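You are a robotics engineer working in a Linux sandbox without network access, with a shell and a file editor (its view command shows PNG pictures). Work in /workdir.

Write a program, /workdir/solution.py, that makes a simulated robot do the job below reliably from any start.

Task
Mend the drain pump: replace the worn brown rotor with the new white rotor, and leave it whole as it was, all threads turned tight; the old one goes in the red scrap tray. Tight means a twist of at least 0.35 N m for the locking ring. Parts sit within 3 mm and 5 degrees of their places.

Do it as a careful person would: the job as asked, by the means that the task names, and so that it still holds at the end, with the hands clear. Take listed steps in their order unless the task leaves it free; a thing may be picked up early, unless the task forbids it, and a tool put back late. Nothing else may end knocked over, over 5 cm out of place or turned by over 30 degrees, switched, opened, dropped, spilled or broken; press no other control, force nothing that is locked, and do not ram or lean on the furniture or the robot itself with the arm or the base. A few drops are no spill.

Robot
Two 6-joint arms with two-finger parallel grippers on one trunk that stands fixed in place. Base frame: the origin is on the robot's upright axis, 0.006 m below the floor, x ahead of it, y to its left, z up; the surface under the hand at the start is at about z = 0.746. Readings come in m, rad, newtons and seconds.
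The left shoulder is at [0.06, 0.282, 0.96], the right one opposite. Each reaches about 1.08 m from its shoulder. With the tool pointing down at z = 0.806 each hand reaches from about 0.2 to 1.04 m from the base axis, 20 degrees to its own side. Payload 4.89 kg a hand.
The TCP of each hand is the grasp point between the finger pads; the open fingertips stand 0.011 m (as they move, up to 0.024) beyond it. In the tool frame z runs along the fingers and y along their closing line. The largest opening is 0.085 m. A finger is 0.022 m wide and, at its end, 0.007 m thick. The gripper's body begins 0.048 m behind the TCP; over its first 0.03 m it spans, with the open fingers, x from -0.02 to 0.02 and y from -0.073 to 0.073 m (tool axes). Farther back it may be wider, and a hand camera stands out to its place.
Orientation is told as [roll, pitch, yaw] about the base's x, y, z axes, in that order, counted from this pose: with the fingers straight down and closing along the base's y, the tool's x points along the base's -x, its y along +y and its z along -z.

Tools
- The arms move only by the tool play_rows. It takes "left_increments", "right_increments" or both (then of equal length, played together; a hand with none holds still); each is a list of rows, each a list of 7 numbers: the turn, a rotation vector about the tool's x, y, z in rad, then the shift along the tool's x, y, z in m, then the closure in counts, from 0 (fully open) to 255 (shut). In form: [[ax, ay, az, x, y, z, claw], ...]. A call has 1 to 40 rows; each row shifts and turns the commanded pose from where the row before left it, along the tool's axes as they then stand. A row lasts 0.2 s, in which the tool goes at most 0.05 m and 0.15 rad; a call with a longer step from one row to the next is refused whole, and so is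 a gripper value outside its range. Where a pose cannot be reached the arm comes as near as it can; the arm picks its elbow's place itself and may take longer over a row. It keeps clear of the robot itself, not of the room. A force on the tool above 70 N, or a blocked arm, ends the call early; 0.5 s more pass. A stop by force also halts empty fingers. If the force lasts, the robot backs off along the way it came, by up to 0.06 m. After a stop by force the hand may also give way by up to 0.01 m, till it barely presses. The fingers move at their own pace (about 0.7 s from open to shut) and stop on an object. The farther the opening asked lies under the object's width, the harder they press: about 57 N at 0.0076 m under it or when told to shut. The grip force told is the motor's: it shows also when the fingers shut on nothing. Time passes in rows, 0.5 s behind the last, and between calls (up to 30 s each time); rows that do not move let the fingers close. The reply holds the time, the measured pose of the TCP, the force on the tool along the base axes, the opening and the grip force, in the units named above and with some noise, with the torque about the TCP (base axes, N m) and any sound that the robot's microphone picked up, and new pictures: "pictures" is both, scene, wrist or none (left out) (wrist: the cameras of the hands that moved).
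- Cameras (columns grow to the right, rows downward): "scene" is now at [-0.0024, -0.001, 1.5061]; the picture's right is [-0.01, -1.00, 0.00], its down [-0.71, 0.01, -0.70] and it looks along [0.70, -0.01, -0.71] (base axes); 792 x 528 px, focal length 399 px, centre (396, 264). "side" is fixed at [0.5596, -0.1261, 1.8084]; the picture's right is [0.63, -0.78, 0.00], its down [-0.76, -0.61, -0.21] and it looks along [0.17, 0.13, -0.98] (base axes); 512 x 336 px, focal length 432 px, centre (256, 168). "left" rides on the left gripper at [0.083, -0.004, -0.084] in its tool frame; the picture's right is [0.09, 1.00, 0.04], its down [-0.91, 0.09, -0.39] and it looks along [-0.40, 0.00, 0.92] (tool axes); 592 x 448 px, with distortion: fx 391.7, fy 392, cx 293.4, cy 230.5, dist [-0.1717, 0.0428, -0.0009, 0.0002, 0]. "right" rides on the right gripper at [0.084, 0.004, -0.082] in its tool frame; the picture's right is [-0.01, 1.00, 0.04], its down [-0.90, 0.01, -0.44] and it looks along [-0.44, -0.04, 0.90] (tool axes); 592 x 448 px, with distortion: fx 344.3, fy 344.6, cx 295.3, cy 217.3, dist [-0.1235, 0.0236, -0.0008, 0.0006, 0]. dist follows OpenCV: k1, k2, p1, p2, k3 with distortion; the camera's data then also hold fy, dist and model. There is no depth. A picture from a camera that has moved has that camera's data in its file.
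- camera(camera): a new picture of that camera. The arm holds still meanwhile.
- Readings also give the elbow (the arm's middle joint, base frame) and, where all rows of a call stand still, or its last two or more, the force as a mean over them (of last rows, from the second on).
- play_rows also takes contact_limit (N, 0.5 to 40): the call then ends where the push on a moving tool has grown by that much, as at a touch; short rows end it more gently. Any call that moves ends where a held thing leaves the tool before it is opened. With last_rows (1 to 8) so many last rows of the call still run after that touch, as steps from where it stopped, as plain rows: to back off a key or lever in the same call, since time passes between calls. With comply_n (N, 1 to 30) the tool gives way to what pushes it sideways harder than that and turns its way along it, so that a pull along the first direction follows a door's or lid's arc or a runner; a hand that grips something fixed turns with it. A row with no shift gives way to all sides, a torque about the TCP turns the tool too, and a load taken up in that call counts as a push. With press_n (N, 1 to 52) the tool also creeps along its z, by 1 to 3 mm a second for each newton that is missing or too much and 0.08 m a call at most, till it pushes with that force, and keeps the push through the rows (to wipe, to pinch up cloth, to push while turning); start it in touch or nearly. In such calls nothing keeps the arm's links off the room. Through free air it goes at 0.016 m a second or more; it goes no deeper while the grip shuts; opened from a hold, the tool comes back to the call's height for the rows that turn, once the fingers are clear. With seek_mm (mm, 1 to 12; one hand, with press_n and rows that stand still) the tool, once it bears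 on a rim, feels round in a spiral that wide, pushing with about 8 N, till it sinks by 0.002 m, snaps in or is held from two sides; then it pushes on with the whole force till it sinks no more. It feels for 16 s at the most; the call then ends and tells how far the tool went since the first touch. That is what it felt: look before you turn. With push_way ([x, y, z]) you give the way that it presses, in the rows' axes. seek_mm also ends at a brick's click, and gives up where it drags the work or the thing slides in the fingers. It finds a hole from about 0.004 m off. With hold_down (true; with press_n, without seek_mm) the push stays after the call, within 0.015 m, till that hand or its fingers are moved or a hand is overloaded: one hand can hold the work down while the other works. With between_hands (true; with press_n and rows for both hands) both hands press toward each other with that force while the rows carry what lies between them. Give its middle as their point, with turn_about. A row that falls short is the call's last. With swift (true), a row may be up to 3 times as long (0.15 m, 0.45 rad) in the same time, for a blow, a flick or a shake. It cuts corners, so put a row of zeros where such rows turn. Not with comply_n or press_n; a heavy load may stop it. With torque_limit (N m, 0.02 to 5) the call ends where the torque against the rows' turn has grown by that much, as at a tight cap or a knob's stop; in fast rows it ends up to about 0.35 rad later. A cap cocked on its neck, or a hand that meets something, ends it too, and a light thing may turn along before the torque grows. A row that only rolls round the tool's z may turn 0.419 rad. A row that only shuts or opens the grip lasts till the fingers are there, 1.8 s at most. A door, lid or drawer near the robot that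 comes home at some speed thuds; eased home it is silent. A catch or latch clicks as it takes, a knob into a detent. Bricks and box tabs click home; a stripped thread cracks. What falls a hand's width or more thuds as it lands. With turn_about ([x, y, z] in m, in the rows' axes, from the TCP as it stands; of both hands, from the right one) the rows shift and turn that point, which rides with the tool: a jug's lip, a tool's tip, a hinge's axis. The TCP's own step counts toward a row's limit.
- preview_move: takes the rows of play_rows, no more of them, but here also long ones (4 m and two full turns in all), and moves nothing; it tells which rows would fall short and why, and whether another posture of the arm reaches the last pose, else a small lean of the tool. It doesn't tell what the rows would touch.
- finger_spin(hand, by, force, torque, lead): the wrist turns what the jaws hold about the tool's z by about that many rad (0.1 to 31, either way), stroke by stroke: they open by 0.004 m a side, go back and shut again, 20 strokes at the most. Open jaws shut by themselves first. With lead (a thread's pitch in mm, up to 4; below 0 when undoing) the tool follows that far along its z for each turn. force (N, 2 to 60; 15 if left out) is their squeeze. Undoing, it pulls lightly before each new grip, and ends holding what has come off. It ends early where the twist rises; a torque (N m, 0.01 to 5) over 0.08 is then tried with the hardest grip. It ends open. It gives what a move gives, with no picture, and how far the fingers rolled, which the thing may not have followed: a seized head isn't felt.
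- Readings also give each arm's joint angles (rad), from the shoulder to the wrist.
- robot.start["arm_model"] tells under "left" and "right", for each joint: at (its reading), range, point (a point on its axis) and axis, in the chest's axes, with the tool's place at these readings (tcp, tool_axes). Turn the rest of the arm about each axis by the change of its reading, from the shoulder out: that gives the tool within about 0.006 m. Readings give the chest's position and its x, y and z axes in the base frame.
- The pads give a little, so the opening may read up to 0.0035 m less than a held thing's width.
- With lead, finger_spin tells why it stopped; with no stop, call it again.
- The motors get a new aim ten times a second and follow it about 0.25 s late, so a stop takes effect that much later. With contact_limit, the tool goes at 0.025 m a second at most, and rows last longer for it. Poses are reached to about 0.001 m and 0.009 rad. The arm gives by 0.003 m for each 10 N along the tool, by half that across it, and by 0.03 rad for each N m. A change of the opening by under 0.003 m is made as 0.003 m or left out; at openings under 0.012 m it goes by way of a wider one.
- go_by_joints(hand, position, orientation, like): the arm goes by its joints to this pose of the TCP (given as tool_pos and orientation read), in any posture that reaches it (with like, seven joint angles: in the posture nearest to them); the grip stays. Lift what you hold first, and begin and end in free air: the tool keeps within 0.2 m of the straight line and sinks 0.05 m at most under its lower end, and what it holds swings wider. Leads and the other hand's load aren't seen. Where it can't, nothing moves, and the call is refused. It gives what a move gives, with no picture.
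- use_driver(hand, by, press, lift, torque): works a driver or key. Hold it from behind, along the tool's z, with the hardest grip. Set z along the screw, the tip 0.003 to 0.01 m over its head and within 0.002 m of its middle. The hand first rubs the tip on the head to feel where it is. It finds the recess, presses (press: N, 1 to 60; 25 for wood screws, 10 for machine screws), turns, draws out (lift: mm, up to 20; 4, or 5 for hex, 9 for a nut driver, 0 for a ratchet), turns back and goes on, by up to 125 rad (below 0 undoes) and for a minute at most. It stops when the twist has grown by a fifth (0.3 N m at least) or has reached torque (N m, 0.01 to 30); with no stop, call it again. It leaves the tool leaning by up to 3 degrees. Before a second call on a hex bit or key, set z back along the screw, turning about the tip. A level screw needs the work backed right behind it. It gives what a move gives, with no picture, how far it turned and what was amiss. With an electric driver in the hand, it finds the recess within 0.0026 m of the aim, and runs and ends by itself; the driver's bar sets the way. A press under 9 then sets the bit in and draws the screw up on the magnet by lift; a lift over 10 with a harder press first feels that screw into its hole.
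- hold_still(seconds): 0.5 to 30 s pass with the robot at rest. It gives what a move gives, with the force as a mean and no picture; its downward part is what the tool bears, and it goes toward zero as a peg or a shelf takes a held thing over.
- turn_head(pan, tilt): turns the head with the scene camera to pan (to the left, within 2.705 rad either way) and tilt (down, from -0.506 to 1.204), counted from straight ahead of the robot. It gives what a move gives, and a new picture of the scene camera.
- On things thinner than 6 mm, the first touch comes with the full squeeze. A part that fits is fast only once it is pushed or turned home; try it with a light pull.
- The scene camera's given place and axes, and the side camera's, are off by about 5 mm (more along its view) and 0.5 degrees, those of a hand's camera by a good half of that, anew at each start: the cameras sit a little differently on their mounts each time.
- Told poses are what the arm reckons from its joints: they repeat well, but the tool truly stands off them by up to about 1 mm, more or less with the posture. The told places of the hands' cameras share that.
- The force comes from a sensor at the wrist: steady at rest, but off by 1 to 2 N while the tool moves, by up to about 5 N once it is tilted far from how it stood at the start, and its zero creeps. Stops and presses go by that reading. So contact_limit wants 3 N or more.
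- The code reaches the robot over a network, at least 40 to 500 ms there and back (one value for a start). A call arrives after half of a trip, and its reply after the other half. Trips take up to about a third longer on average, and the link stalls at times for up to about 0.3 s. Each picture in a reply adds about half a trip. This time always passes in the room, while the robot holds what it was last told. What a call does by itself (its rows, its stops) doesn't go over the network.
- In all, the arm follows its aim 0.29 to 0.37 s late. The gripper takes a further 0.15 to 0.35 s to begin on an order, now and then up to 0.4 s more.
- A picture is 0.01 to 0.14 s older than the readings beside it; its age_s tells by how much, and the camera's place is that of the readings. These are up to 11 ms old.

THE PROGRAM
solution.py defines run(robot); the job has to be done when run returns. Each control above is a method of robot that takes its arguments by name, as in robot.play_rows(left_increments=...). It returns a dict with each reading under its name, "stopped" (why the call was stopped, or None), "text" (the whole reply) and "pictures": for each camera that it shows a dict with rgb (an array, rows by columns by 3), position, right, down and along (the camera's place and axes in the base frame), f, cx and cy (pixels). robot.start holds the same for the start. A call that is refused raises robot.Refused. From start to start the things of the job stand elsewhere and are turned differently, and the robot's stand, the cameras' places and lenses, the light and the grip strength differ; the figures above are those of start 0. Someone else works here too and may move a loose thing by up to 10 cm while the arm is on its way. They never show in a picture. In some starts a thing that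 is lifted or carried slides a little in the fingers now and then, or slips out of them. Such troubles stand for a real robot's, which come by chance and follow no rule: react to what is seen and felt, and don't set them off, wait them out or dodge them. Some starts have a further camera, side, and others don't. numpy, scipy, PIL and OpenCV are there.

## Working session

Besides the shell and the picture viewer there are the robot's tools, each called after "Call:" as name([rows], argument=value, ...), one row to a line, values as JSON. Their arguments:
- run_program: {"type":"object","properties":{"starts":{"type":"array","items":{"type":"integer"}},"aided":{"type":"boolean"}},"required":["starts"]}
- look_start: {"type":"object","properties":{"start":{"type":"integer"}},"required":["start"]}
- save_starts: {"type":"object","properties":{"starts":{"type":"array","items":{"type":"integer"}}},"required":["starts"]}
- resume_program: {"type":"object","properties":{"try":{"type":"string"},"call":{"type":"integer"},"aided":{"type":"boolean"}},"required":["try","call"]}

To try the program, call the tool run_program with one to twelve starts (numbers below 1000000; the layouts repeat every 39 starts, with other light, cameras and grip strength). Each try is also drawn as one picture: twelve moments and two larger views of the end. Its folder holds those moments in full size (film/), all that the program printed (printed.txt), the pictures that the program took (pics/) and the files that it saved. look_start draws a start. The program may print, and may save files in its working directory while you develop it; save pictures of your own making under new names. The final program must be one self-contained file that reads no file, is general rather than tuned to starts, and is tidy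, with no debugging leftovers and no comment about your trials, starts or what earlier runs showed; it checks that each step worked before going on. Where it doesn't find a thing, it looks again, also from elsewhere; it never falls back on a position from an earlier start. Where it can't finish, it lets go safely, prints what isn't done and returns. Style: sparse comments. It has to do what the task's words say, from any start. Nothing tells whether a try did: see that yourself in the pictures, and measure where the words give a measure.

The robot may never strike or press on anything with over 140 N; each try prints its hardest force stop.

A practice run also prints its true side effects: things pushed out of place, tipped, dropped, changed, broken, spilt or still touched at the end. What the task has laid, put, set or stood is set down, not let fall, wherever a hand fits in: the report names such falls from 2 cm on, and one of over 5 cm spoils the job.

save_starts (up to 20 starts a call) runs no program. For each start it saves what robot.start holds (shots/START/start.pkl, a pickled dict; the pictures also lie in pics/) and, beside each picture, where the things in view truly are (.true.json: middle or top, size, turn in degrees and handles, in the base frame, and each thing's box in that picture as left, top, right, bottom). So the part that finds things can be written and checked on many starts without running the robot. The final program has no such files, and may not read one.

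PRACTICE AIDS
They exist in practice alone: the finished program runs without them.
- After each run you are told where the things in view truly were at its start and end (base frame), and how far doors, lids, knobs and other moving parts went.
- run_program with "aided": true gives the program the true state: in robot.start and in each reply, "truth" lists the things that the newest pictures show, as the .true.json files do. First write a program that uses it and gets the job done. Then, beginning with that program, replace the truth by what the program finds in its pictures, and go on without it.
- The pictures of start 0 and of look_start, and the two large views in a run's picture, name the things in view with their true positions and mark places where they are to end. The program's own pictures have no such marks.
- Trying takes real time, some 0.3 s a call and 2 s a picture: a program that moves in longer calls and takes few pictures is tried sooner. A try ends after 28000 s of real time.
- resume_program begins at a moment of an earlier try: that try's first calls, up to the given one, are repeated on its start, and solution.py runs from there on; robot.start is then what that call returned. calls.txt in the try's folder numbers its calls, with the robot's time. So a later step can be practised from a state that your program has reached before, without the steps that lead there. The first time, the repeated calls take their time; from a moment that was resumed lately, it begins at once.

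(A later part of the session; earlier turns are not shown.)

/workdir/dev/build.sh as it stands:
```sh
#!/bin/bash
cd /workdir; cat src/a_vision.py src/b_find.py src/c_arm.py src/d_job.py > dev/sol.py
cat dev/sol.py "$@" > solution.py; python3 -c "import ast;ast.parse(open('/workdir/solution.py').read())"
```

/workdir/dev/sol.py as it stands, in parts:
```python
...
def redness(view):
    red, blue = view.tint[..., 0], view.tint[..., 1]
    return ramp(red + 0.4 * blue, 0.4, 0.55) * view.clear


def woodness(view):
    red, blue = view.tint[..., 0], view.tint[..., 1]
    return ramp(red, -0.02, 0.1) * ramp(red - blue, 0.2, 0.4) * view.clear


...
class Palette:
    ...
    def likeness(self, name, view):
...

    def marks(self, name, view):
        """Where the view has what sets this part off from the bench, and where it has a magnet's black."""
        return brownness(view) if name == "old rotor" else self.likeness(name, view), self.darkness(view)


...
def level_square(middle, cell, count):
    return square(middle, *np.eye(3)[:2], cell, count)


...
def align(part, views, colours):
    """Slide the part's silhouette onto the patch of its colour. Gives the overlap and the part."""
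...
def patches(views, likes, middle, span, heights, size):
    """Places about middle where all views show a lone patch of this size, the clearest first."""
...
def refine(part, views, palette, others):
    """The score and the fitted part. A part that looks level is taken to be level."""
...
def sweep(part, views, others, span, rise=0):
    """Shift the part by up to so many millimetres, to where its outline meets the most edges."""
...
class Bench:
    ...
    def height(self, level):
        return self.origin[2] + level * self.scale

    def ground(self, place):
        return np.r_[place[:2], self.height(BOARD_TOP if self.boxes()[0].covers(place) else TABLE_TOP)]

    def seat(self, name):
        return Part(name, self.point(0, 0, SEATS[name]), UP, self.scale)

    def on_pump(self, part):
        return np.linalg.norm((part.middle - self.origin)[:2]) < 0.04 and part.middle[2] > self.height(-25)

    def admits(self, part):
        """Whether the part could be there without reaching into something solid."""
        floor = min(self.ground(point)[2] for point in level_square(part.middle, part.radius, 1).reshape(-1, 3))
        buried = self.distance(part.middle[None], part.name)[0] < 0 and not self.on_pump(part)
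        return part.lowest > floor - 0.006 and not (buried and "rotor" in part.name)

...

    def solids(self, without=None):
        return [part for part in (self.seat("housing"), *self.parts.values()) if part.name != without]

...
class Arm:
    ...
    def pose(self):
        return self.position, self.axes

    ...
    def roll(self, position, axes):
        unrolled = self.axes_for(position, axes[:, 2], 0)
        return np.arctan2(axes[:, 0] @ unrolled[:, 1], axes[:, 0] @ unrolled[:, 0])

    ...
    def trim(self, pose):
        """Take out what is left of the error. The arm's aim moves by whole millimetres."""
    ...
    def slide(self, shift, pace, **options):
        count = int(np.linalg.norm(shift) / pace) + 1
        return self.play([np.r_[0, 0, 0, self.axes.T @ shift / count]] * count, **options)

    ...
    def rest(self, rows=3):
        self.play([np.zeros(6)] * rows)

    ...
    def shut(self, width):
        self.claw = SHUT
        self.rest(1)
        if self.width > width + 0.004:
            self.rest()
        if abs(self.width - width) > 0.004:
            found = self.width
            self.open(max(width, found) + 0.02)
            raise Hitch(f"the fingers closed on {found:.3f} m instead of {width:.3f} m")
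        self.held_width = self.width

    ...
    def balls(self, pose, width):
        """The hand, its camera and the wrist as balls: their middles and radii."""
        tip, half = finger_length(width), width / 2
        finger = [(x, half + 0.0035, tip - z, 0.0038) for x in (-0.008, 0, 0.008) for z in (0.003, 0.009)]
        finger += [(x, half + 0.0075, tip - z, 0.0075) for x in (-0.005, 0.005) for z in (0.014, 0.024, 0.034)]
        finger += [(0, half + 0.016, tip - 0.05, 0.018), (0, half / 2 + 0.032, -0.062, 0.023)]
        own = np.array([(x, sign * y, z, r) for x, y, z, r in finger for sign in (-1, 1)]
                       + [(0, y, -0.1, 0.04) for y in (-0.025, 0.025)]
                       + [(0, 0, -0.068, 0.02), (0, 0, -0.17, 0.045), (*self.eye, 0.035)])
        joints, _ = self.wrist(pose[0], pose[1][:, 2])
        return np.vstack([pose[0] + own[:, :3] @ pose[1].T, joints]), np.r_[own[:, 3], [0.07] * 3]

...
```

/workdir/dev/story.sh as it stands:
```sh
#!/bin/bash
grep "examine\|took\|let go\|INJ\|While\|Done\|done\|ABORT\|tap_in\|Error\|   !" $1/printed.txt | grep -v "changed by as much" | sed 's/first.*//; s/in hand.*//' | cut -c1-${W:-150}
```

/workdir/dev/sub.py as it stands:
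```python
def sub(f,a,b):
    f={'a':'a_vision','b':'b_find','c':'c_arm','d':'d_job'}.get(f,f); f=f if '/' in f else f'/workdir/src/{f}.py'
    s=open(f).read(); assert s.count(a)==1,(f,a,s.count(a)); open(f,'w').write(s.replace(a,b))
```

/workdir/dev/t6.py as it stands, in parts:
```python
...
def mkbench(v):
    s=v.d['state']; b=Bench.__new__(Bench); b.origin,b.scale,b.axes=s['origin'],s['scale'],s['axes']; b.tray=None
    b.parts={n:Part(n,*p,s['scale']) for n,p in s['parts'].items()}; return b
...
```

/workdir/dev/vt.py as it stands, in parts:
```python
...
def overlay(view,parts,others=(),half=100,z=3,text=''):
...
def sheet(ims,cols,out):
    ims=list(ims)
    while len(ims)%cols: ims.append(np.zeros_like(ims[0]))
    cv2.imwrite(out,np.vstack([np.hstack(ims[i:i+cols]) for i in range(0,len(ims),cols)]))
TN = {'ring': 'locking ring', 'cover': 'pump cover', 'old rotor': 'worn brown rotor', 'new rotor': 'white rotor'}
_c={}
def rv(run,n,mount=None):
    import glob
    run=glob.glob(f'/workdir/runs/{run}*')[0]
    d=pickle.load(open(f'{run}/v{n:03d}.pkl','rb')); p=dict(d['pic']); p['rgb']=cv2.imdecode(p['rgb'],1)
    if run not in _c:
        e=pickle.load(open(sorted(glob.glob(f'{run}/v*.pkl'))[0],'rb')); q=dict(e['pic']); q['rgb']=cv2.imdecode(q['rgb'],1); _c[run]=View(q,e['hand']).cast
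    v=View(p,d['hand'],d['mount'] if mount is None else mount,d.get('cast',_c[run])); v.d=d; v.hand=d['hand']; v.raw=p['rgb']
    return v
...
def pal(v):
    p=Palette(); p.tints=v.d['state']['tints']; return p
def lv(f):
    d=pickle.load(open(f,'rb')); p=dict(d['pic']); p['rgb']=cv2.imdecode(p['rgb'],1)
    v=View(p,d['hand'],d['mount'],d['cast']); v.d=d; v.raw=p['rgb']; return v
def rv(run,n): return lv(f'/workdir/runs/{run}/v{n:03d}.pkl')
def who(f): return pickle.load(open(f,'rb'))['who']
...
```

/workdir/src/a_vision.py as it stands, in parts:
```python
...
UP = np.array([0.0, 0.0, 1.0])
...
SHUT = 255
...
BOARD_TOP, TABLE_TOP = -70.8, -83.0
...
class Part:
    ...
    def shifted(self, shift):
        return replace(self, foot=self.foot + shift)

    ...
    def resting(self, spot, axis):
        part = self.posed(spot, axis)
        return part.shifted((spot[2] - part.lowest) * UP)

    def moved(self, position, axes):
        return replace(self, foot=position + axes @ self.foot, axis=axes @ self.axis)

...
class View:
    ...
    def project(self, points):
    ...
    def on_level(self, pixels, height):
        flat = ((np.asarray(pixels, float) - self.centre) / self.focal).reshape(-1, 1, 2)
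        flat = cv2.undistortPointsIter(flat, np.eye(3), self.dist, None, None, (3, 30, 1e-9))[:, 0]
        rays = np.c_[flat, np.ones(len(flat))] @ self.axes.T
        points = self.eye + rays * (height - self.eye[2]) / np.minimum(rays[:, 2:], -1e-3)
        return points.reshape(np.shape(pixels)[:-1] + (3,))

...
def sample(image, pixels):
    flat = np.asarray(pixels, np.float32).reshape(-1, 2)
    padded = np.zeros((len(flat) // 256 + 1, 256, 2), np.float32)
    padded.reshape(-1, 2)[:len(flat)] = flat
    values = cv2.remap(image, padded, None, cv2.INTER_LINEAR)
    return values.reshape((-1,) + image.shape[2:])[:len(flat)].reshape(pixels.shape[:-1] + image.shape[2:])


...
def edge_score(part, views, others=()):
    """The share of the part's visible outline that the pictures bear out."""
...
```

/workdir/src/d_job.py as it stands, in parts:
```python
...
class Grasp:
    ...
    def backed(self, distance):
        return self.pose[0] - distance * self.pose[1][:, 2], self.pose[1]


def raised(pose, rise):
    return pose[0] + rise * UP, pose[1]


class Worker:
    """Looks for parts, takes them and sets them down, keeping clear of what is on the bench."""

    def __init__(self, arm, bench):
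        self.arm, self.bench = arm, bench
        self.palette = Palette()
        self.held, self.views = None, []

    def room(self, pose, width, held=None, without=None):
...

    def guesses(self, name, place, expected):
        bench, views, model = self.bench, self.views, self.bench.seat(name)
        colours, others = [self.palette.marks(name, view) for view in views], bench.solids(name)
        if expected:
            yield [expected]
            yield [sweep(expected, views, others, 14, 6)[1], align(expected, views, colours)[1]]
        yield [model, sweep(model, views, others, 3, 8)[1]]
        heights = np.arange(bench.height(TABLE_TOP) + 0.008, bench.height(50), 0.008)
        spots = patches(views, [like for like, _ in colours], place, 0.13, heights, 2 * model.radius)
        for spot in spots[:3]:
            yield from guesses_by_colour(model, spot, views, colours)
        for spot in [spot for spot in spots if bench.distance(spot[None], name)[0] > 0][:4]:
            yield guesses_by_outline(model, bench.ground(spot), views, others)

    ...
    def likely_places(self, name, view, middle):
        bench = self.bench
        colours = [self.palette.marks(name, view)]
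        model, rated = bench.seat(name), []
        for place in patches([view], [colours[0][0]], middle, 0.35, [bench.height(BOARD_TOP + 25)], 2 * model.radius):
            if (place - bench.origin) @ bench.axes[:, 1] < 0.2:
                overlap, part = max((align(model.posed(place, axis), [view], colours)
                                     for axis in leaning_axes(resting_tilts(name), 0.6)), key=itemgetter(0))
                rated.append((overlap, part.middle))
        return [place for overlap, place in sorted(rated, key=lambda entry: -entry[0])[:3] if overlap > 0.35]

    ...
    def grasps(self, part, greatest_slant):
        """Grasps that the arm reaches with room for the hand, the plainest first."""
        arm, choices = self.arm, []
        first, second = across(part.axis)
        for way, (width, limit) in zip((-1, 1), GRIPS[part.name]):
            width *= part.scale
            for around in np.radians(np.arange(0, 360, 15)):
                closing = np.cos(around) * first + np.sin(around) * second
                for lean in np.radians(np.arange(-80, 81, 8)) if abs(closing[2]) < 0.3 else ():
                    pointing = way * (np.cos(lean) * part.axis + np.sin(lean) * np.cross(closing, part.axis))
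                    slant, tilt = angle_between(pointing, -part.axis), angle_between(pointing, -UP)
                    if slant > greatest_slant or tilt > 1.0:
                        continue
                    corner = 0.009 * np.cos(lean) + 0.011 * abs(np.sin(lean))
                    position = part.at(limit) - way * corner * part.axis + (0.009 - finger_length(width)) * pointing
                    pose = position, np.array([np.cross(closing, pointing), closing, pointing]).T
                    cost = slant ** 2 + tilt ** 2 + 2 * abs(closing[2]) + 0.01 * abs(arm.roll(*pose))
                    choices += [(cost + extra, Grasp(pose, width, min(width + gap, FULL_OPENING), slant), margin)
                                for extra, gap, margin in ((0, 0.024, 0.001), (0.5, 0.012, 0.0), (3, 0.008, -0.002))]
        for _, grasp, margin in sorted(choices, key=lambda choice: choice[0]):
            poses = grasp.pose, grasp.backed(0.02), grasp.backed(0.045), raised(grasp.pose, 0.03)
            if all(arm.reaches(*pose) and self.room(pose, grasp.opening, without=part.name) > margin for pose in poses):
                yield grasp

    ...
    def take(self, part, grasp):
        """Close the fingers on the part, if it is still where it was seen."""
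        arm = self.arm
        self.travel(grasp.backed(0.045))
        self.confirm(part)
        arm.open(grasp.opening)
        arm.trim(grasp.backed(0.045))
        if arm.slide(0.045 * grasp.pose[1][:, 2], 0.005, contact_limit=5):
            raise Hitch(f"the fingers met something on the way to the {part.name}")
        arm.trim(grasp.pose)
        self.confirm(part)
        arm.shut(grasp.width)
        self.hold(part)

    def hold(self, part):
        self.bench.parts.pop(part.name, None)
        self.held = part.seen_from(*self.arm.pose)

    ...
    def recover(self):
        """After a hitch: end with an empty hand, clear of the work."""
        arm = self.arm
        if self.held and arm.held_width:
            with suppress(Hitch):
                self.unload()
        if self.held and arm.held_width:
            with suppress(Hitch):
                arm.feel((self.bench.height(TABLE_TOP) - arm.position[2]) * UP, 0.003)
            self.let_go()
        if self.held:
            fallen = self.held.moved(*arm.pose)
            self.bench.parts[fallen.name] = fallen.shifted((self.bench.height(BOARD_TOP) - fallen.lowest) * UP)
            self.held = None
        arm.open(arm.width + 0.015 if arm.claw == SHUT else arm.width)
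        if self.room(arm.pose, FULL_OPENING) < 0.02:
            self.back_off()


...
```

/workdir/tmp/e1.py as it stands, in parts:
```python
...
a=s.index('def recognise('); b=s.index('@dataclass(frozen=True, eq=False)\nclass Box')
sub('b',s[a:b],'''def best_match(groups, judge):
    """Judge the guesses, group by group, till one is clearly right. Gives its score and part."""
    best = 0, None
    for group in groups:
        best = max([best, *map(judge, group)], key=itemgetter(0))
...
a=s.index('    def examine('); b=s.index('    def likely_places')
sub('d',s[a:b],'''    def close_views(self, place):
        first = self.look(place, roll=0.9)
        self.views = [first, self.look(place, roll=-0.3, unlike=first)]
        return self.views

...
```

```bash
cd /workdir && dev/story.sh runs/036_start57 | tail -42 | cut -c1-170; cd dev && cat > t20.py <<'E'
from vt import *
ims=[]
for n in (58,59,60,61,64,65):
    v=rv('036_start57',n); print(n,v.d['who'][:4], {k:(t['centre'],t['tilt']) for k,t in v.d['truth'].items() if k in ('pump cover','white rotor')})
    im=v.raw[:,:,::-1].copy(); cv2.putText(im,str(n),(5,20),0,0.7,(0,255,255),2); ims.append(im)
sheet(ims,3,'/workdir/tmp/a.png')
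E
./py t20.py
```

```text
[ 194.9 c93 v26] examine cover mid [ 0.5369 -0.0878  0.7668] tilt 0.0  ERR [-0.1 -0.8 -1.2] truetilt 0 yaw -52.0 best 0.89 of 6 
[ 205.8 c99 v29] examine old rotor mid [ 0.7528 -0.0818  0.816 ] tilt 0.0  ERR [-0.2 -0.8 -1. ] truetilt 0 yaw -50.0 best 0.7 of 2 
[ 215.6 c106 v31] took old rotor slant 0 tilt 0 roll 0.02 w 0.0135 0.0138 
[ 221.7 c109 v32] INJECT drop ('old rotor', False) [0.6808 0.037  0.8716]
While trying to put the worn rotor in the scrap tray: the part slipped out of the fingers.
[ 237.2 c119 v35] examine old rotor mid [0.6804 0.0363 0.7899] tilt 0.0  ERR [ 0.4 -0.7 -1.1] truetilt 0 yaw -47.0 best 0.77 of 2 
[ 254.0 c127 v39] examine new rotor mid [ 0.7643 -0.2638  0.761 ] tilt 75.2  ERR [-0.7 -0.8 -1. ] truetilt 76 yaw -164.0 best 0.72 of 1 
[ 268.1 c133 v41] took new rotor slant 24 tilt 51 roll 2.22 w 0.0135 0.0138 
[ 273.0 c136 v42] INJECT drop ('new rotor', True) [ 0.7644 -0.2638  0.9027]
[ 274.3 c137 v42]    ! heard: thud
While trying to put in the new rotor: the part slipped out of the fingers.
[ 296.6 c148 v46] examine new rotor mid [ 0.7857 -0.241   0.7702] tilt 50.0  ERR [-0.3  0.  -0.8] truetilt 51 yaw -146.0 best 0.69 of 23 
[ 310.3 c155 v48] took new rotor slant 24 tilt 26 roll -0.62 w 0.0135 0.0138 
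[ 330.1 c164 v50] tap_in True -3.5 calls 2
[ 330.1 c164 v50] let go new rotor [ 0.7524 -0.0818  0.7889] F [-1.29 -1.22  1.57]
[ 343.9 c171 v52] examine new rotor mid [ 0.7523 -0.0819  0.8162] tilt 0.0  ERR [-0.7 -0.9 -0.8] truetilt 0 yaw -141.0 best 0.75 of 2 
[ 351.7 c175 v54] examine cover mid [ 0.5369 -0.0878  0.7668] tilt 0.0  ERR [-0.1 -0.8 -1.2] truetilt 0 yaw -52.0 best 0.88 of 2 
[ 360.5 c181 v56] took cover slant 0 tilt 0 roll 0.11 w 0.0244 0.0256 
[ 368.4 c184 v57] INJECT drop ('cover', True) [ 0.753  -0.0814  0.8943]
While trying to put back the cover: the part slipped out of the fingers.
[ 381.9 c192 v59] examine new rotor NONE best 0.46 of 56 
[ 402.8 c198 v62] examine new rotor NONE best 0.26 of 51 
[ 421.0 c202 v64] examine new rotor NONE best 0.23 of 50 
[ 453.8 c210 v68] examine new rotor mid [ 0.753  -0.0816  0.8166] tilt 0.0  ERR [ 0.  -0.6 -0.4] truetilt 0 yaw -140.0 best 0.74 of 6 
[ 482.9 c218 v72] examine cover mid [ 0.7529 -0.0817  0.848 ] tilt 4.7  ERR [-98.1 -60.7  71. ] truetilt 108 yaw -71.0 best 0.54 of 63 
While trying to put back the cover: the cover is no longer where it was.
[ 516.6 c236 v78] examine cover mid [ 0.8504 -0.022   0.7774] tilt 108.2  ERR [-0.6 -1.   0.4] truetilt 108 yaw -71.0 best 0.66 of 23 
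[ 524.5 c240 v80] examine cover mid [ 0.8506 -0.022   0.7769] tilt 108.0  ERR [-0.4 -1.  -0.1] truetilt 108 yaw -71.0 best 0.6 of 1 
While trying to put back the cover: the fingers met something on the way to the cover.
[ 558.3 c255 v84] examine cover mid [ 0.8506 -0.0218  0.7771] tilt 108.1  ERR [-0.4 -0.8  0.1] truetilt 108 yaw -71.0 best 0.62 of 1 
While trying to put back the cover: the fingers met something on the way to the cover.
[ 591.9 c270 v88] examine cover mid [ 0.8509 -0.0218  0.7767] tilt 108.2  ERR [-0.1 -0.8 -0.3] truetilt 108 yaw -71.0 best 0.65 of 1 
While trying to put back the cover: the fingers closed on 0.044 m instead of 0.049 m.
[ 623.1 c287 v93] examine cover mid [ 0.8504 -0.0216  0.7765] tilt 106.5  ERR [-0.6 -0.6 -0.5] truetilt 107 yaw -71.0 best 0.66 of 1 
While trying to put back the cover: the fingers met something on the way to the cover.
[ 656.3 c302 v97] examine cover mid [ 0.8506 -0.0219  0.7764] tilt 106.1  ERR [-0.4 -0.9 -0.6] truetilt 107 yaw -71.0 best 0.65 of 1 
While trying to put back the cover: the fingers met something on the way to the cover.
[ 689.0 c317 v101] examine cover mid [ 0.8506 -0.0219  0.7761] tilt 106.3  ERR [-0.4 -0.9 -0.9] truetilt 107 yaw -71.0 best 0.61 of 1 
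While trying to put back the cover: the fingers met something on the way to the cover.
[ 723.0 c333 v105] examine cover mid [ 0.8505 -0.0218  0.7764] tilt 105.9  ERR [-0.5 -0.8 -0.6] truetilt 107 yaw -71.0 best 0.62 of 1 
While trying to put back the cover: the fingers met something on the way to the cover.
ABORT
58 ['look', 'close_views', 'match', 'examine'] {'white rotor': ([0.753, -0.081, 0.817], 0), 'pump cover': ([0.753, -0.082, 0.85], 0)}
59 ['look', 'close_views', 'match', 'examine'] {'white rotor': ([0.753, -0.081, 0.817], 0), 'pump cover': ([0.753, -0.082, 0.85], 0)}
60 ['look', 'overviews', 'search', 'locate'] {'white rotor': ([0.753, -0.081, 0.817], 0), 'pump cover': ([0.753, -0.082, 0.85], 0)}
61 ['look', 'close_views', 'match', 'examine'] {'white rotor': ([0.753, -0.081, 0.817], 0), 'pump cover': ([0.753, -0.082, 0.85], 0)}
64 ['look', 'close_views', 'match', 'examine'] {'white rotor': ([0.753, -0.081, 0.817], 0), 'pump cover': ([0.753, -0.082, 0.85], 0)}
65 ['look', 'close_views', 'match', 'examine'] {'white rotor': ([0.753, -0.081, 0.817], 0), 'pump cover': ([0.851, -0.021, 0.777], 108)}
```

View /workdir/tmp/a.png

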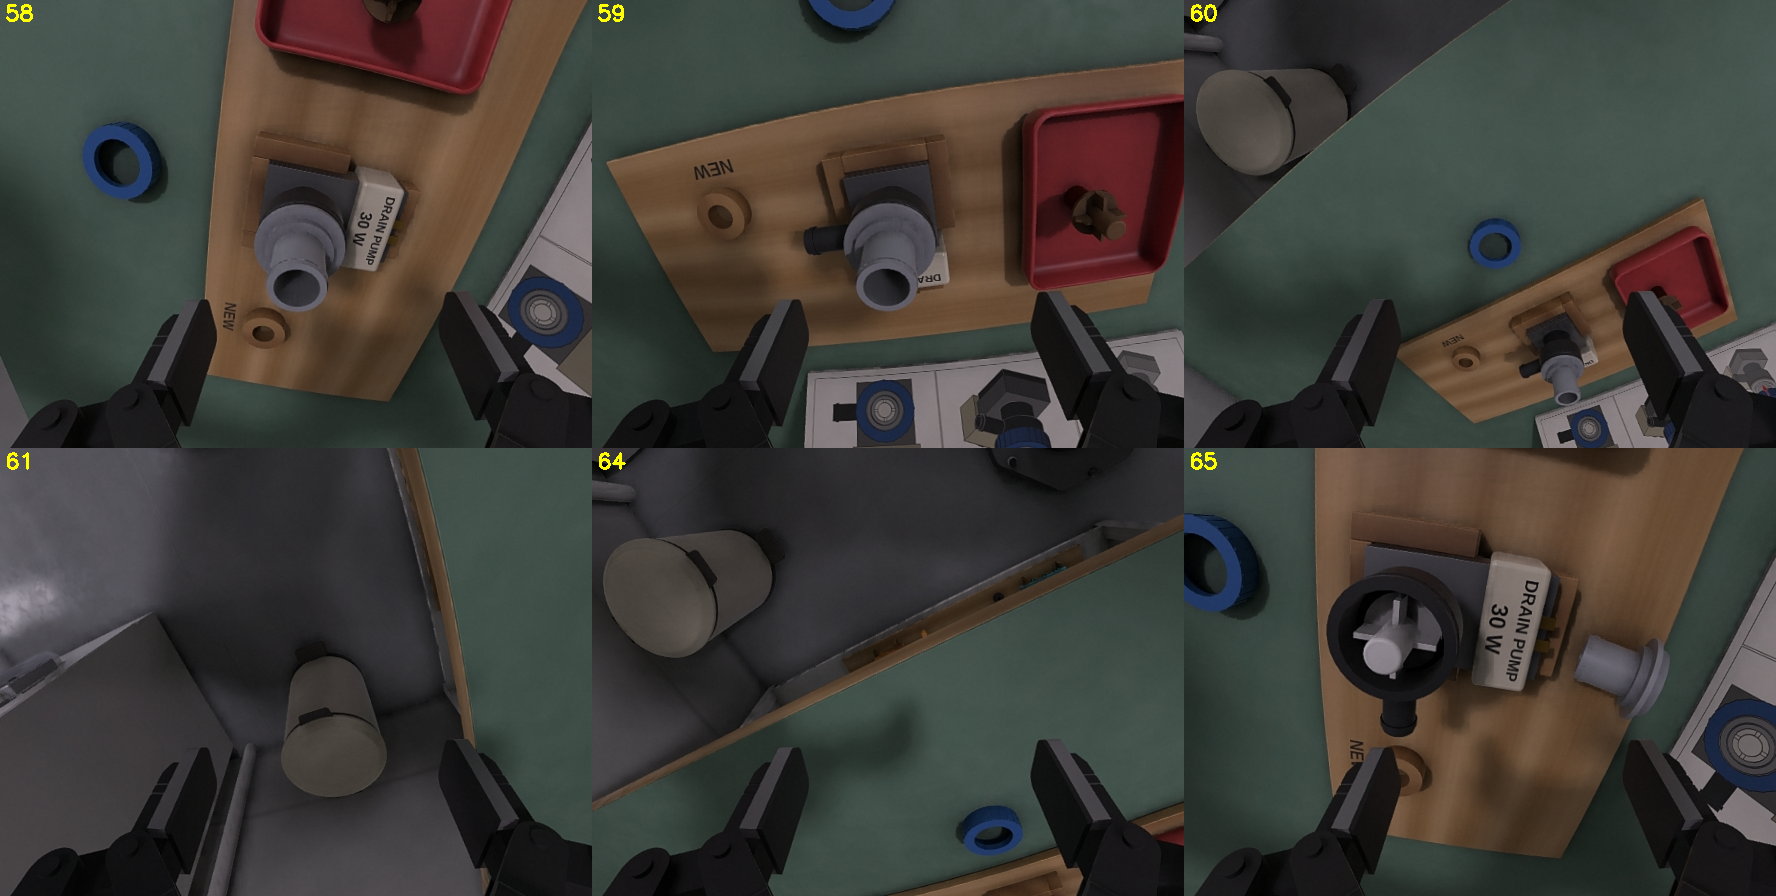

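```bash
cd /workdir && awk '/v80\]/,/v93\]/' runs/036_start57/printed.txt | cut -c1-220 | head -30; cd dev && cat > t20.py <<'E'
from vt import *
import sys
ims=[]
for n in map(int,sys.argv[2:]):
    v=rv(sys.argv[1],n); print(n,v.d['who'][:4], v.d['hand'][0], v.d['hand'][1][:,2], round(v.d['hand'][2],4), {k:(t['centre'],t['tilt']) for k,t in v.d['truth'].items() if k in ('pump cover',)})
    im=v.raw[:,:,::-1].copy(); cv2.putText(im,str(n),(5,20),0,0.7,(0,255,255),2); ims.append(im)
sheet(ims,3,'/workdir/tmp/a.png')
E
./py t20.py 036_start57 82 90 91
```

```text
[ 524.5 c240 v80] examine cover mid [ 0.8506 -0.022   0.7769] tilt 108.0  ERR [-0.4 -1.  -0.1] truetilt 108 yaw -71.0 best 0.6 of 1 first [0.6]
[ 528.6 c242 v81] spot [ 0.5395 -0.0794  0.7454] local [-0.1389 -0.1615 -0.0816]
[ 544.5 c248 v82]    ! stopped in row 9 (right hand): the force on the tool changed by as much as was asked
While trying to put back the cover: the fingers met something on the way to the cover.
[ 558.3 c255 v84] examine cover mid [ 0.8506 -0.0218  0.7771] tilt 108.1  ERR [-0.4 -0.8  0.1] truetilt 108 yaw -71.0 best 0.62 of 1 first [0.62]
[ 562.3 c257 v85] spot [ 0.5395 -0.0794  0.7454] local [-0.1389 -0.1615 -0.0816]
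[ 578.1 c263 v86]    ! stopped in row 9 (right hand): the force on the tool changed by as much as was asked
While trying to put back the cover: the fingers met something on the way to the cover.
[ 591.9 c270 v88] examine cover mid [ 0.8509 -0.0218  0.7767] tilt 108.2  ERR [-0.1 -0.8 -0.3] truetilt 108 yaw -71.0 best 0.65 of 1 first [0.65]
[ 595.9 c272 v89] spot [ 0.5395 -0.0794  0.7454] local [-0.1389 -0.1615 -0.0816]
While trying to put back the cover: the fingers closed on 0.044 m instead of 0.049 m.
[ 623.1 c287 v93] examine cover mid [ 0.8504 -0.0216  0.7765] tilt 106.5  ERR [-0.6 -0.6 -0.5] truetilt 107 yaw -71.0 best 0.66 of 1 first [0.66]
82 ['confirm', 'take', 'put_aside', 'fetch'] [ 0.821  -0.0606  0.8193] [ 0.3317  0.5318 -0.7792] 0.0853 {'pump cover': ([0.851, -0.021, 0.777], 108)}
90 ['confirm', 'take', 'put_aside', 'fetch'] [ 0.8656 -0.0102  0.841 ] [ 0.0028 -0.0005 -1.    ] 0.0853 {'pump cover': ([0.851, -0.021, 0.777], 108)}
91 ['confirm', 'take', 'put_aside', 'fetch'] [ 0.8661 -0.0114  0.7948] [ 0.0028 -0.0005 -1.    ] 0.0733 {'pump cover': ([0.851, -0.021, 0.777], 108)}
```

View /workdir/tmp/a.png

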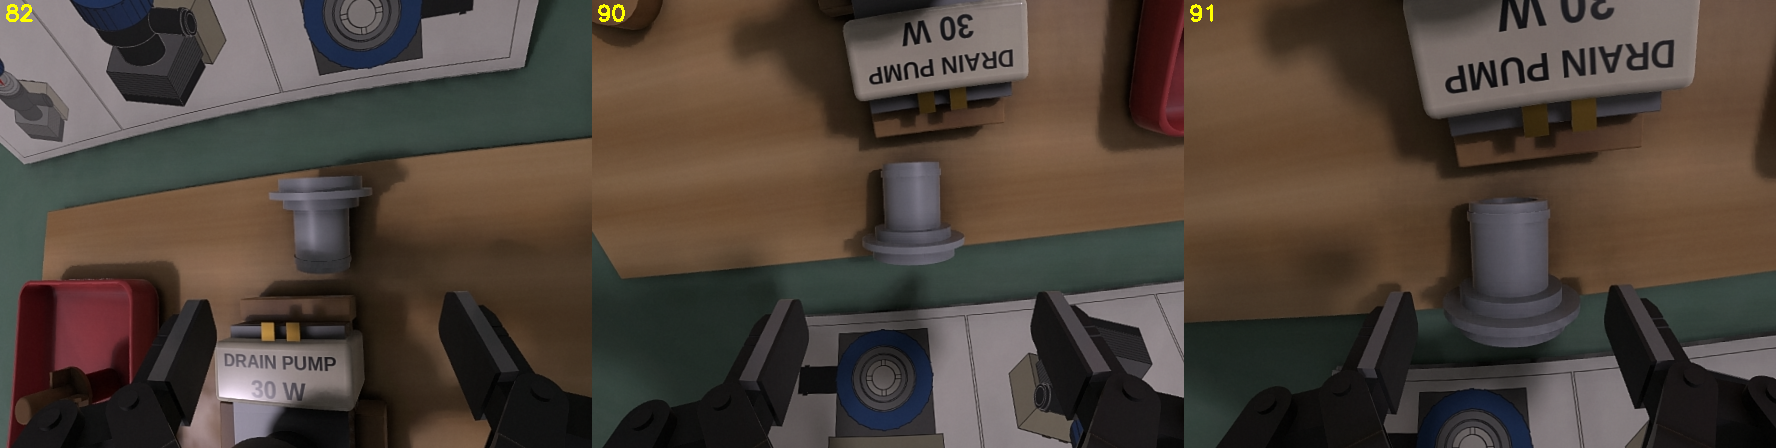

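```bash
cd /workdir && rm -rf tmp/src_036 && cp -r src tmp/src_036 && cd dev && cat > e1.py <<'E'
from sub import sub
sub('c','''        self.claw = SHUT
        self.rest(1)
        if self.width > width + 0.004:
            self.rest()
        if abs(self.width - width) > 0.004:
''','''        self.claw = SHUT
        self.rest(1)
        if self.width > width + 0.004:
            self.rest()
        if not 0.93 * width - 0.003 < self.width < width + 0.004:
''')
sub('c','''[(0, y, -0.1, 0.04) for y in (-0.025, 0.025)]''','''[(0, y, -0.1, 0.046) for y in (-0.022, 0.022)]''')
sub('d','''        self.held, self.views = None, []
''','''        self.held, self.views, self.missed = None, [], []
''')
sub('d','''                    cost = slant ** 2 + tilt ** 2 + 2 * abs(closing[2]) + 0.01 * abs(arm.roll(*pose))
''','''                    cost = slant ** 2 + tilt ** 2 + 2 * abs(closing[2]) + 0.01 * abs(arm.roll(*pose))
                    cost += 2 * sum(alike(pose, other) for other in self.missed)
''')
sub('d','''def raised(pose, rise):
    return pose[0] + rise * UP, pose[1]
''','''def raised(pose, rise):
    return pose[0] + rise * UP, pose[1]


def alike(pose, other):
    return np.linalg.norm(pose[0] - other[0]) < 0.01 and np.abs(pose[1] - other[1]).max() < 0.2
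''')
sub('d','''        arm.trim(grasp.backed(0.045))
        if arm.slide(''','''        arm.trim(grasp.backed(0.045))
        self.missed.append(grasp.pose)
        if arm.slide(''')
sub('d','''        arm.shut(grasp.width)
        self.hold(part)
''','''        arm.shut(grasp.width)
        self.missed.pop()
        self.hold(part)
''')
sub('d','''            fallen = self.held.moved(*arm.pose)
            self.bench.parts[fallen.name] = fallen.shifted((self.bench.height(BOARD_TOP) - fallen.lowest) * UP)
            self.held = None
''','''            self.bench.expect_fallen(self.held.moved(*arm.pose))
            self.held = None
''')
sub('b','''    def solids(self, without=None):''','''    def expect_fallen(self, part):
        """Note where to look first for a part that slipped out here."""
        near_pump = np.linalg.norm((part.middle - self.origin)[:2]) < 0.06
        self.parts[part.name] = self.seat(part.name) if near_pump else part.resting(self.ground(part.middle), UP)

    def solids(self, without=None):''')
sub('b','''    def marks(self, name, view):''','''    def bench(self, view):
        return np.max([self.likeness("table", view), woodness(view), redness(view)], axis=0)

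    def marks(self, name, view):''')
sub('d','''            if (place - bench.origin) @ bench.axes[:, 1] < 0.2:
''','''            around = view.project(level_square(place, 0.01, 6))
            on_bench = sample(self.palette.bench(view), around).sum() > 0.3 * sample(view.clear, around).sum()
            if on_bench and (place - bench.origin) @ bench.axes[:, 1] < 0.2:
''')
E
./py e1.py && ./build.sh dev/debug.py && cd .. && dev/story.sh runs/036_start96 | sed -n 8,50p | cut -c1-170
```

```text
[ 180.7 c87 v25] INJECT drop ('cover', False) [ 0.7252 -0.082   0.9086]
[ 183.9 c89 v25]    ! heard: thud, thud
While trying to take off the cover: the part slipped out of the fingers.
[ 194.2 c95 v27] examine cover NONE best 0.25 of 44 
[ 217.5 c101 v30] examine cover NONE best 0.3 of 49 
[ 243.0 c105 v32] examine cover NONE best 0.24 of 48 
[ 268.9 c109 v34] examine cover NONE best 0.33 of 49 
[ 298.1 c115 v37] examine cover NONE best 0.21 of 34 
[ 314.0 c119 v39] examine cover NONE best 0.25 of 48 
[ 335.7 c123 v41] examine cover NONE best 0.21 of 28 
[ 353.8 c129 v44] examine cover NONE best 0.11 of 31 
[ 371.6 c133 v46] examine cover NONE best 0.21 of 33 
[ 388.1 c137 v48] examine cover NONE best 0.21 of 40 
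[ 411.4 c143 v51] examine cover NONE best 0.29 of 50 
[ 460.8 c151 v55] examine cover mid [ 0.2889 -0.1711  0.7649] tilt 106.6  ERR [-10.1 127.9 738.9] truetilt 108 yaw 45.0 best 0.4 of 105 
[ 490.1 c157 v58] examine old rotor mid [ 0.7519 -0.0816  0.8174] tilt 0.0  ERR [-0.1  0.4  0.4] truetilt 0 yaw -50.0 best 0.65 of 2 
[ 501.1 c165 v60] took old rotor slant 0 tilt 0 roll 0.02 w 0.0135 0.0137 
[ 507.1 c168 v61] INJECT drop ('old rotor', False) [0.6861 0.0225 0.873 ]
While trying to put the worn rotor in the scrap tray: the part slipped out of the fingers.
[ 522.7 c178 v64] examine old rotor mid [0.6859 0.0229 0.7904] tilt 0.0  ERR [-0.1 -0.1 -0.6] truetilt 0 yaw -46.0 best 0.67 of 2 
[ 540.0 c186 v68] examine new rotor mid [ 0.7739 -0.2722  0.762 ] tilt 74.8  ERR [-0.1 -0.2 -0. ] truetilt 76 yaw 150.0 best 0.64 of 1 
[ 555.8 c193 v70] took new rotor slant 24 tilt 51 roll 2.3 w 0.0135 0.0137 
[ 563.0 c196 v71] INJECT drop ('new rotor', True) [ 0.7591 -0.1359  0.8755]
While trying to put in the new rotor: the part slipped out of the fingers.
[ 596.3 c212 v77] examine new rotor mid [ 0.6938 -0.1964  0.7625] tilt 74.9  ERR [-0.2 -0.4  0.5] truetilt 76 yaw 171.0 best 0.64 of 13 
[ 609.6 c218 v79] took new rotor slant 24 tilt 51 roll 1.2 w 0.0135 0.0137 
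[ 632.4 c228 v81] tap_in True -5.0 calls 2
[ 632.4 c228 v81] let go new rotor [ 0.7516 -0.0822  0.7886] F [-0.73 -0.08  1.75]
[ 644.5 c235 v83] examine new rotor mid [ 0.7518 -0.0823  0.8176] tilt 0.0  ERR [-0.2 -0.3  0.6] truetilt 0 yaw 145.0 best 0.75 of 2 
[ 653.6 c239 v85] examine cover NONE best 0.41 of 53 
[ 707.9 c249 v90] examine cover NONE best 0.37 of 105 
[ 728.5 c250 v90]    ! right : row 10 (row 10: the arm would meet the other arm; short by 0.004 m and 0.017 rad)
[ 728.5 c250 v90]    ! at [0.2211, 0.1873, 0.8735] [-0.005, 0.002, 0.262] [1.098, 0.471, 0.0, 1.703, 2.169, 1.573, 0.836] [0.142, -0.2449, 1.339]
While trying to put back the cover: the arm fell short of its aim.
[ 763.6 c260 v95] examine cover NONE best 0.38 of 103 
[ 783.4 c261 v95]    ! right : row 10 (row 10: the arm would meet the other arm; short by 0.007 m and 0.035 rad)
[ 783.4 c261 v95]    ! at [0.2213, 0.1858, 0.8751] [-0.002, -0.003, 0.272] [1.096, 0.463, 0.0, 1.714, 2.178, 1.574, 0.824] [0.141, -0.248, 1.34]
While trying to put back the cover: the arm fell short of its aim.
[ 818.4 c271 v100] examine cover NONE best 0.4 of 104 
[ 842.8 c275 v102] examine cover NONE best 0.22 of 50 
[ 860.4 c276 v102]    ! right : row 8 (row 8: the arm would meet the other arm; short by 0.003 m and 0.035 rad)
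[ 860.4 c276 v102]    ! at [0.171, 0.1554, 0.8751] [0.004, 0.003, 0.82] [1.148, 0.382, 0.0, 1.838, 2.22, 1.567, 0.326] [0.119, -0.2731, 1.3542]
While trying to put back the cover: the arm fell short of its aim.
```

```bash
cd /workdir/dev && cat > t21.py <<'E'
from t6 import *
import glob
rat=[]
for run in sorted(glob.glob('/workdir/runs/02[456]_*')+glob.glob('/workdir/runs/036_*')):
    fs=[f for f in sorted(glob.glob(run+'/v*.pkl')) if who(f)[1]=='overviews'][:8]
    for f in fs:
        v=lv(f); b=mkbench(v); p=pal(v); m=p.bench(v)
        for name in TN:
            t=v.d['truth'].get(TN[name])
            if not t or t['centre'][2]<0.6: continue
            place=v.on_level(v.project(np.array(t['centre'])),b.height(BOARD_TOP+25))
            if sample(v.clear,v.project(place[None]))[0]<1: continue
            a=v.project(level_square(place,0.01,6))
            rat.append((round(float(sample(m,a).sum()/sample(v.clear,a).sum()),2),run[-11:],f[-7:-4],name))
rat.sort(); print(len(rat),rat[:12])
for run in ('036_start96','036_start57'):
  for f in sorted(glob.glob(f'/workdir/runs/{run}/v*.pkl')):
    if who(f)[1:3]==['overviews','search']:
        v=lv(f); b=mkbench(v); p=pal(v); m=p.bench(v)
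        middle=v.on_level(v.centre,b.height(BOARD_TOP))
        out=[]
        for place in patches([v],[p.likeness('cover',v)],middle,0.35,[b.height(BOARD_TOP+25)],0.05):
            a=v.project(level_square(place,0.01,6)); r=sample(m,a).sum()/sample(v.clear,a).sum()
            if r>0.3 and (place - b.origin) @ b.axes[:, 1] < 0.2: out.append(f"({place[0]:.2f},{place[1]:.2f}) {r:.2f}")
        print(run[-2:],f[-7:-4],*out)
E
./py t21.py | cut -c1-700 | head -30
```

```text
636 [(0.12, '036_start48', '013', 'cover'), (0.15, '036_start39', '013', 'ring'), (0.16, '025_start28', '013', 'cover'), (0.16, '036_start48', '022', 'cover'), (0.18, '025_start28', '013', 'ring'), (0.2, '036_start48', '013', 'ring'), (0.22, '025_start20', '013', 'cover'), (0.23, '025_start28', '022', 'cover'), (0.23, '026_start18', '013', 'ring'), (0.25, '025_start20', '013', 'ring'), (0.25, '025_start28', '013', 'old rotor'), (0.27, '025_start25', '013', 'cover')]
96 008 (1.12,-0.55) 0.32 (0.76,-0.05) 0.55 (0.96,-0.04) 0.64 (0.76,-0.28) 0.92 (0.86,0.10) 0.34 (0.74,-0.10) 0.64
96 028 (0.89,0.03) 0.39 (0.62,-0.48) 0.42 (0.75,-0.28) 0.88 (0.78,0.16) 0.48 (0.45,-0.28) 0.41 (0.91,-0.02) 0.53 (0.74,-0.08) 0.67
96 035 (0.75,-0.09) 0.62 (0.53,0.27) 0.88 (0.60,0.32) 0.89 (0.74,0.24) 0.35 (0.79,-0.05) 0.60
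96 042 (1.12,-0.55) 0.36 (0.77,-0.27) 0.93 (0.74,-0.09) 0.70 (0.96,-0.05) 0.69 (0.79,-0.05) 0.67 (0.86,0.10) 0.33
96 049 (0.20,0.02) 0.34 (0.29,-0.10) 0.32 (0.56,0.30) 0.84
96 086 (0.21,0.01) 0.34 (0.29,-0.10) 0.31 (0.21,0.19) 0.30 (0.24,0.23) 0.30 (0.56,0.30) 0.84
96 091 (0.20,0.02) 0.33 (0.28,-0.10) 0.31 (0.56,0.30) 0.84
96 096 (0.21,0.02) 0.34 (0.29,-0.10) 0.32 (0.56,0.30) 0.83 (0.75,-0.10) 0.80
96 103 (0.20,0.02) 0.34 (0.28,-0.10) 0.32 (0.21,0.19) 0.30 (0.24,0.23) 0.32 (0.56,0.30) 0.84
96 110 (0.21,0.01) 0.34 (0.29,-0.10) 0.31 (0.21,0.19) 0.32 (0.24,0.23) 0.33 (0.56,0.30) 0.84
96 122 (0.20,0.02) 0.32 (0.28,-0.10) 0.31 (0.24,0.23) 0.30 (0.56,0.30) 0.83
96 125 (0.21,0.01) 0.34 (0.29,-0.10) 0.31 (0.21,0.19) 0.30 (0.24,0.23) 0.31 (0.56,0.30) 0.84
96 134 (0.21,0.01) 0.34 (0.28,-0.10) 0.30 (0.21,0.19) 0.31 (0.24,0.23) 0.32 (0.56,0.30) 0.84
96 139 (0.21,0.01) 0.34 (0.29,-0.10) 0.32 (0.24,0.23) 0.33 (0.75,-0.11) 0.83 (0.56,0.30) 0.84
96 142 (0.21,0.01) 0.33 (0.29,-0.10) 0.31 (0.21,0.19) 0.30 (0.24,0.23) 0.31 (0.56,0.30) 0.83
57 008 (0.97,-0.04) 0.66 (0.77,-0.05) 0.56 (0.76,-0.26) 0.91 (0.90,0.04) 0.37
57 060 (0.81,-0.06) 0.45 (0.44,-0.27) 0.37 (0.65,-0.54) 0.40 (0.91,-0.02) 0.38
```

```bash
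cd /workdir/dev && cat > t22.py <<'E'
from t6 import *
ims=[]
for n in (69,71):
    views=[rv('036_start57',n),rv('036_start57',n+1)]; print(views[0].d['who'][:5])
    b=mkbench(views[0]); p=pal(views[0]); w=Worker(None,b); w.palette=p; w.views=views
    exp=b.parts.get('cover'); print('expected',exp.middle)
    res=[]
    for g in w.guesses('cover',exp.middle,exp):
        for x in g:
            s,q=refine(x,views,p,b.solids('cover')); res.append((s,q))
    res.sort(key=lambda r:-r[0])
    for s,q in res[:5]: print(round(s,2),q.middle,round(np.degrees(q.tilt)),b.admits(q),'edge',round(edge_score(q,views,b.solids('cover')),2))
    q=[q for s,q in res if b.on_pump(q)][0]
    for v in views:
        ims.append(overlay(v,[q],half=110,z=1.8))
        l=p.likeness('cover',v); v.rgb=np.dstack([l*200]*3); ims.append(overlay(v,[q],half=110,z=1.8))
sheet(ims,4,'/workdir/tmp/a.png')
E
./py t22.py
```

```text
['look', 'close_views', 'match', 'examine', 'locate']
expected [ 0.7529 -0.0814  0.7793]
0.43 [ 0.8663 -0.0106  0.7747] 112 True edge 0.43
0.43 [ 0.8677 -0.0158  0.7749] 113 True edge 0.43
0.41 [ 0.8623 -0.012   0.7761] 112 True edge 0.41
0.41 [ 0.866  -0.0123  0.7752] 113 True edge 0.41
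0.39 [ 0.8672 -0.0163  0.7748] 115 True edge 0.39
['look', 'close_views', 'match', 'examine', 'locate']
expected [ 0.8663 -0.0106  0.7747]
0.66 [ 0.8506 -0.0219  0.777 ] 108 True edge 0.66
0.66 [ 0.8503 -0.0221  0.7769] 107 True edge 0.66
0.66 [ 0.8503 -0.0221  0.7769] 107 True edge 0.66
0.65 [ 0.8506 -0.0219  0.777 ] 108 True edge 0.65
0.65 [ 0.8506 -0.022   0.777 ] 108 True edge 0.65
```

View /workdir/tmp/a.png

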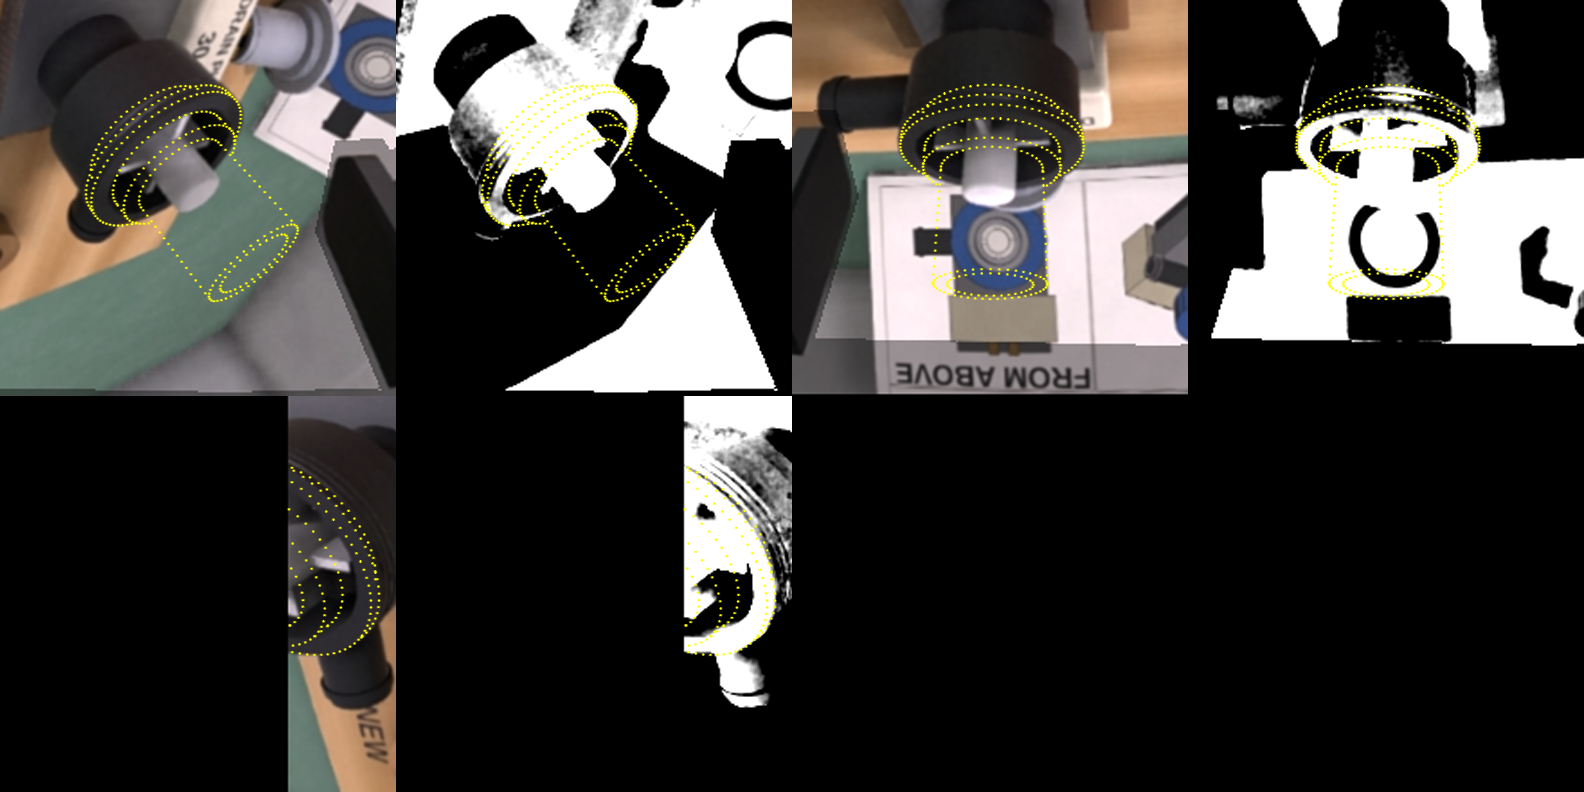

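```bash
cd /workdir/dev && cat > t23.py <<'E'
from t6 import *
out={}
for run in sorted(glob.glob('/workdir/runs/02[45]_*')+glob.glob('/workdir/runs/036_*')):
    r=run.split('/')[-1]; N=len(glob.glob(run+'/v*.pkl')); done=set()
    n=1
    while n<N:
        w_=who(f'{run}/v{n:03d}.pkl')
        if w_[1]!='close_views': n+=1; continue
        kind='empty' if w_[2]=='check_base' else 'mount' if w_[5]=='mount' else None
        if kind:
            views=[rv(r,n),rv(r,n+1)]; b=mkbench(views[0]); p=pal(views[0])
            if kind=='mount': kind='cover' if 'cover' in b.parts and b.on_pump(b.parts['cover']) else 'rotor'
            if kind not in done:
                done.add(kind)
                for name in {'empty':['new rotor','old rotor','cover'],'rotor':['cover','new rotor'],'cover':['cover','new rotor']}[kind]:
                    m=b.seat(name); o=b.solids(name)
                    if kind=='cover' and name=='new rotor': o=[x for x in o if x.name!='cover']
                    cols=[p.marks(name,v) for v in views]
                    gs=[m,sweep(m,views,o,14,6)[1],sweep(m,views,o,3,8)[1],align(m,views,cols)[1]]
                    s=max(s*b.on_pump(q) for s,q in (refine(g,views,p,o) for g in gs))
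                    out.setdefault((kind,name),[]).append(round(float(s),2))
        n+=2
for k,v in out.items(): print(k,sorted(v))
E
./py t23.py
```

```text
('empty', 'new rotor') [0.03, 0.03, 0.03, 0.03, 0.03, 0.03, 0.03, 0.03, 0.03, 0.03, 0.03, 0.03, 0.03, 0.03, 0.03, 0.03, 0.03, 0.03, 0.03, 0.03, 0.03, 0.03, 0.03, 0.03, 0.03, 0.04, 0.06, 0.08, 0.08, 0.09, 0.09, 0.15]
('empty', 'old rotor') [0.03, 0.04, 0.05, 0.05, 0.05, 0.05, 0.05, 0.06, 0.06, 0.06, 0.06, 0.07, 0.07, 0.07, 0.07, 0.07, 0.07, 0.07, 0.07, 0.07, 0.07, 0.08, 0.08, 0.08, 0.09, 0.09, 0.1, 0.1, 0.1, 0.11, 0.12, 0.12]
('empty', 'cover') [0.08, 0.1, 0.1, 0.1, 0.1, 0.11, 0.12, 0.12, 0.12, 0.12, 0.13, 0.13, 0.14, 0.14, 0.14, 0.14, 0.14, 0.14, 0.14, 0.15, 0.15, 0.15, 0.16, 0.17, 0.17, 0.17, 0.17, 0.17, 0.19, 0.19, 0.2, 0.21]
('rotor', 'cover') [0.03, 0.03, 0.03, 0.03, 0.03, 0.03, 0.03, 0.03, 0.03, 0.04, 0.09, 0.11, 0.11, 0.12, 0.12, 0.12, 0.15, 0.16, 0.18, 0.23, 0.24, 0.26, 0.26, 0.27, 0.28, 0.29, 0.29, 0.3, 0.33, 0.36, 0.37, 0.48]
('rotor', 'new rotor') [0.03, 0.03, 0.03, 0.03, 0.03, 0.03, 0.03, 0.03, 0.03, 0.03, 0.03, 0.03, 0.04, 0.04, 0.04, 0.04, 0.05, 0.05, 0.06, 0.06, 0.06, 0.08, 0.1, 0.11, 0.71, 0.71, 0.74, 0.75, 0.75, 0.76, 0.78, 0.78]
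('cover', 'cover') [0.44, 0.73, 0.8, 0.82, 0.86, 0.87]
('cover', 'new rotor') [0.2, 0.23, 0.23, 0.24, 0.27, 0.83]
```

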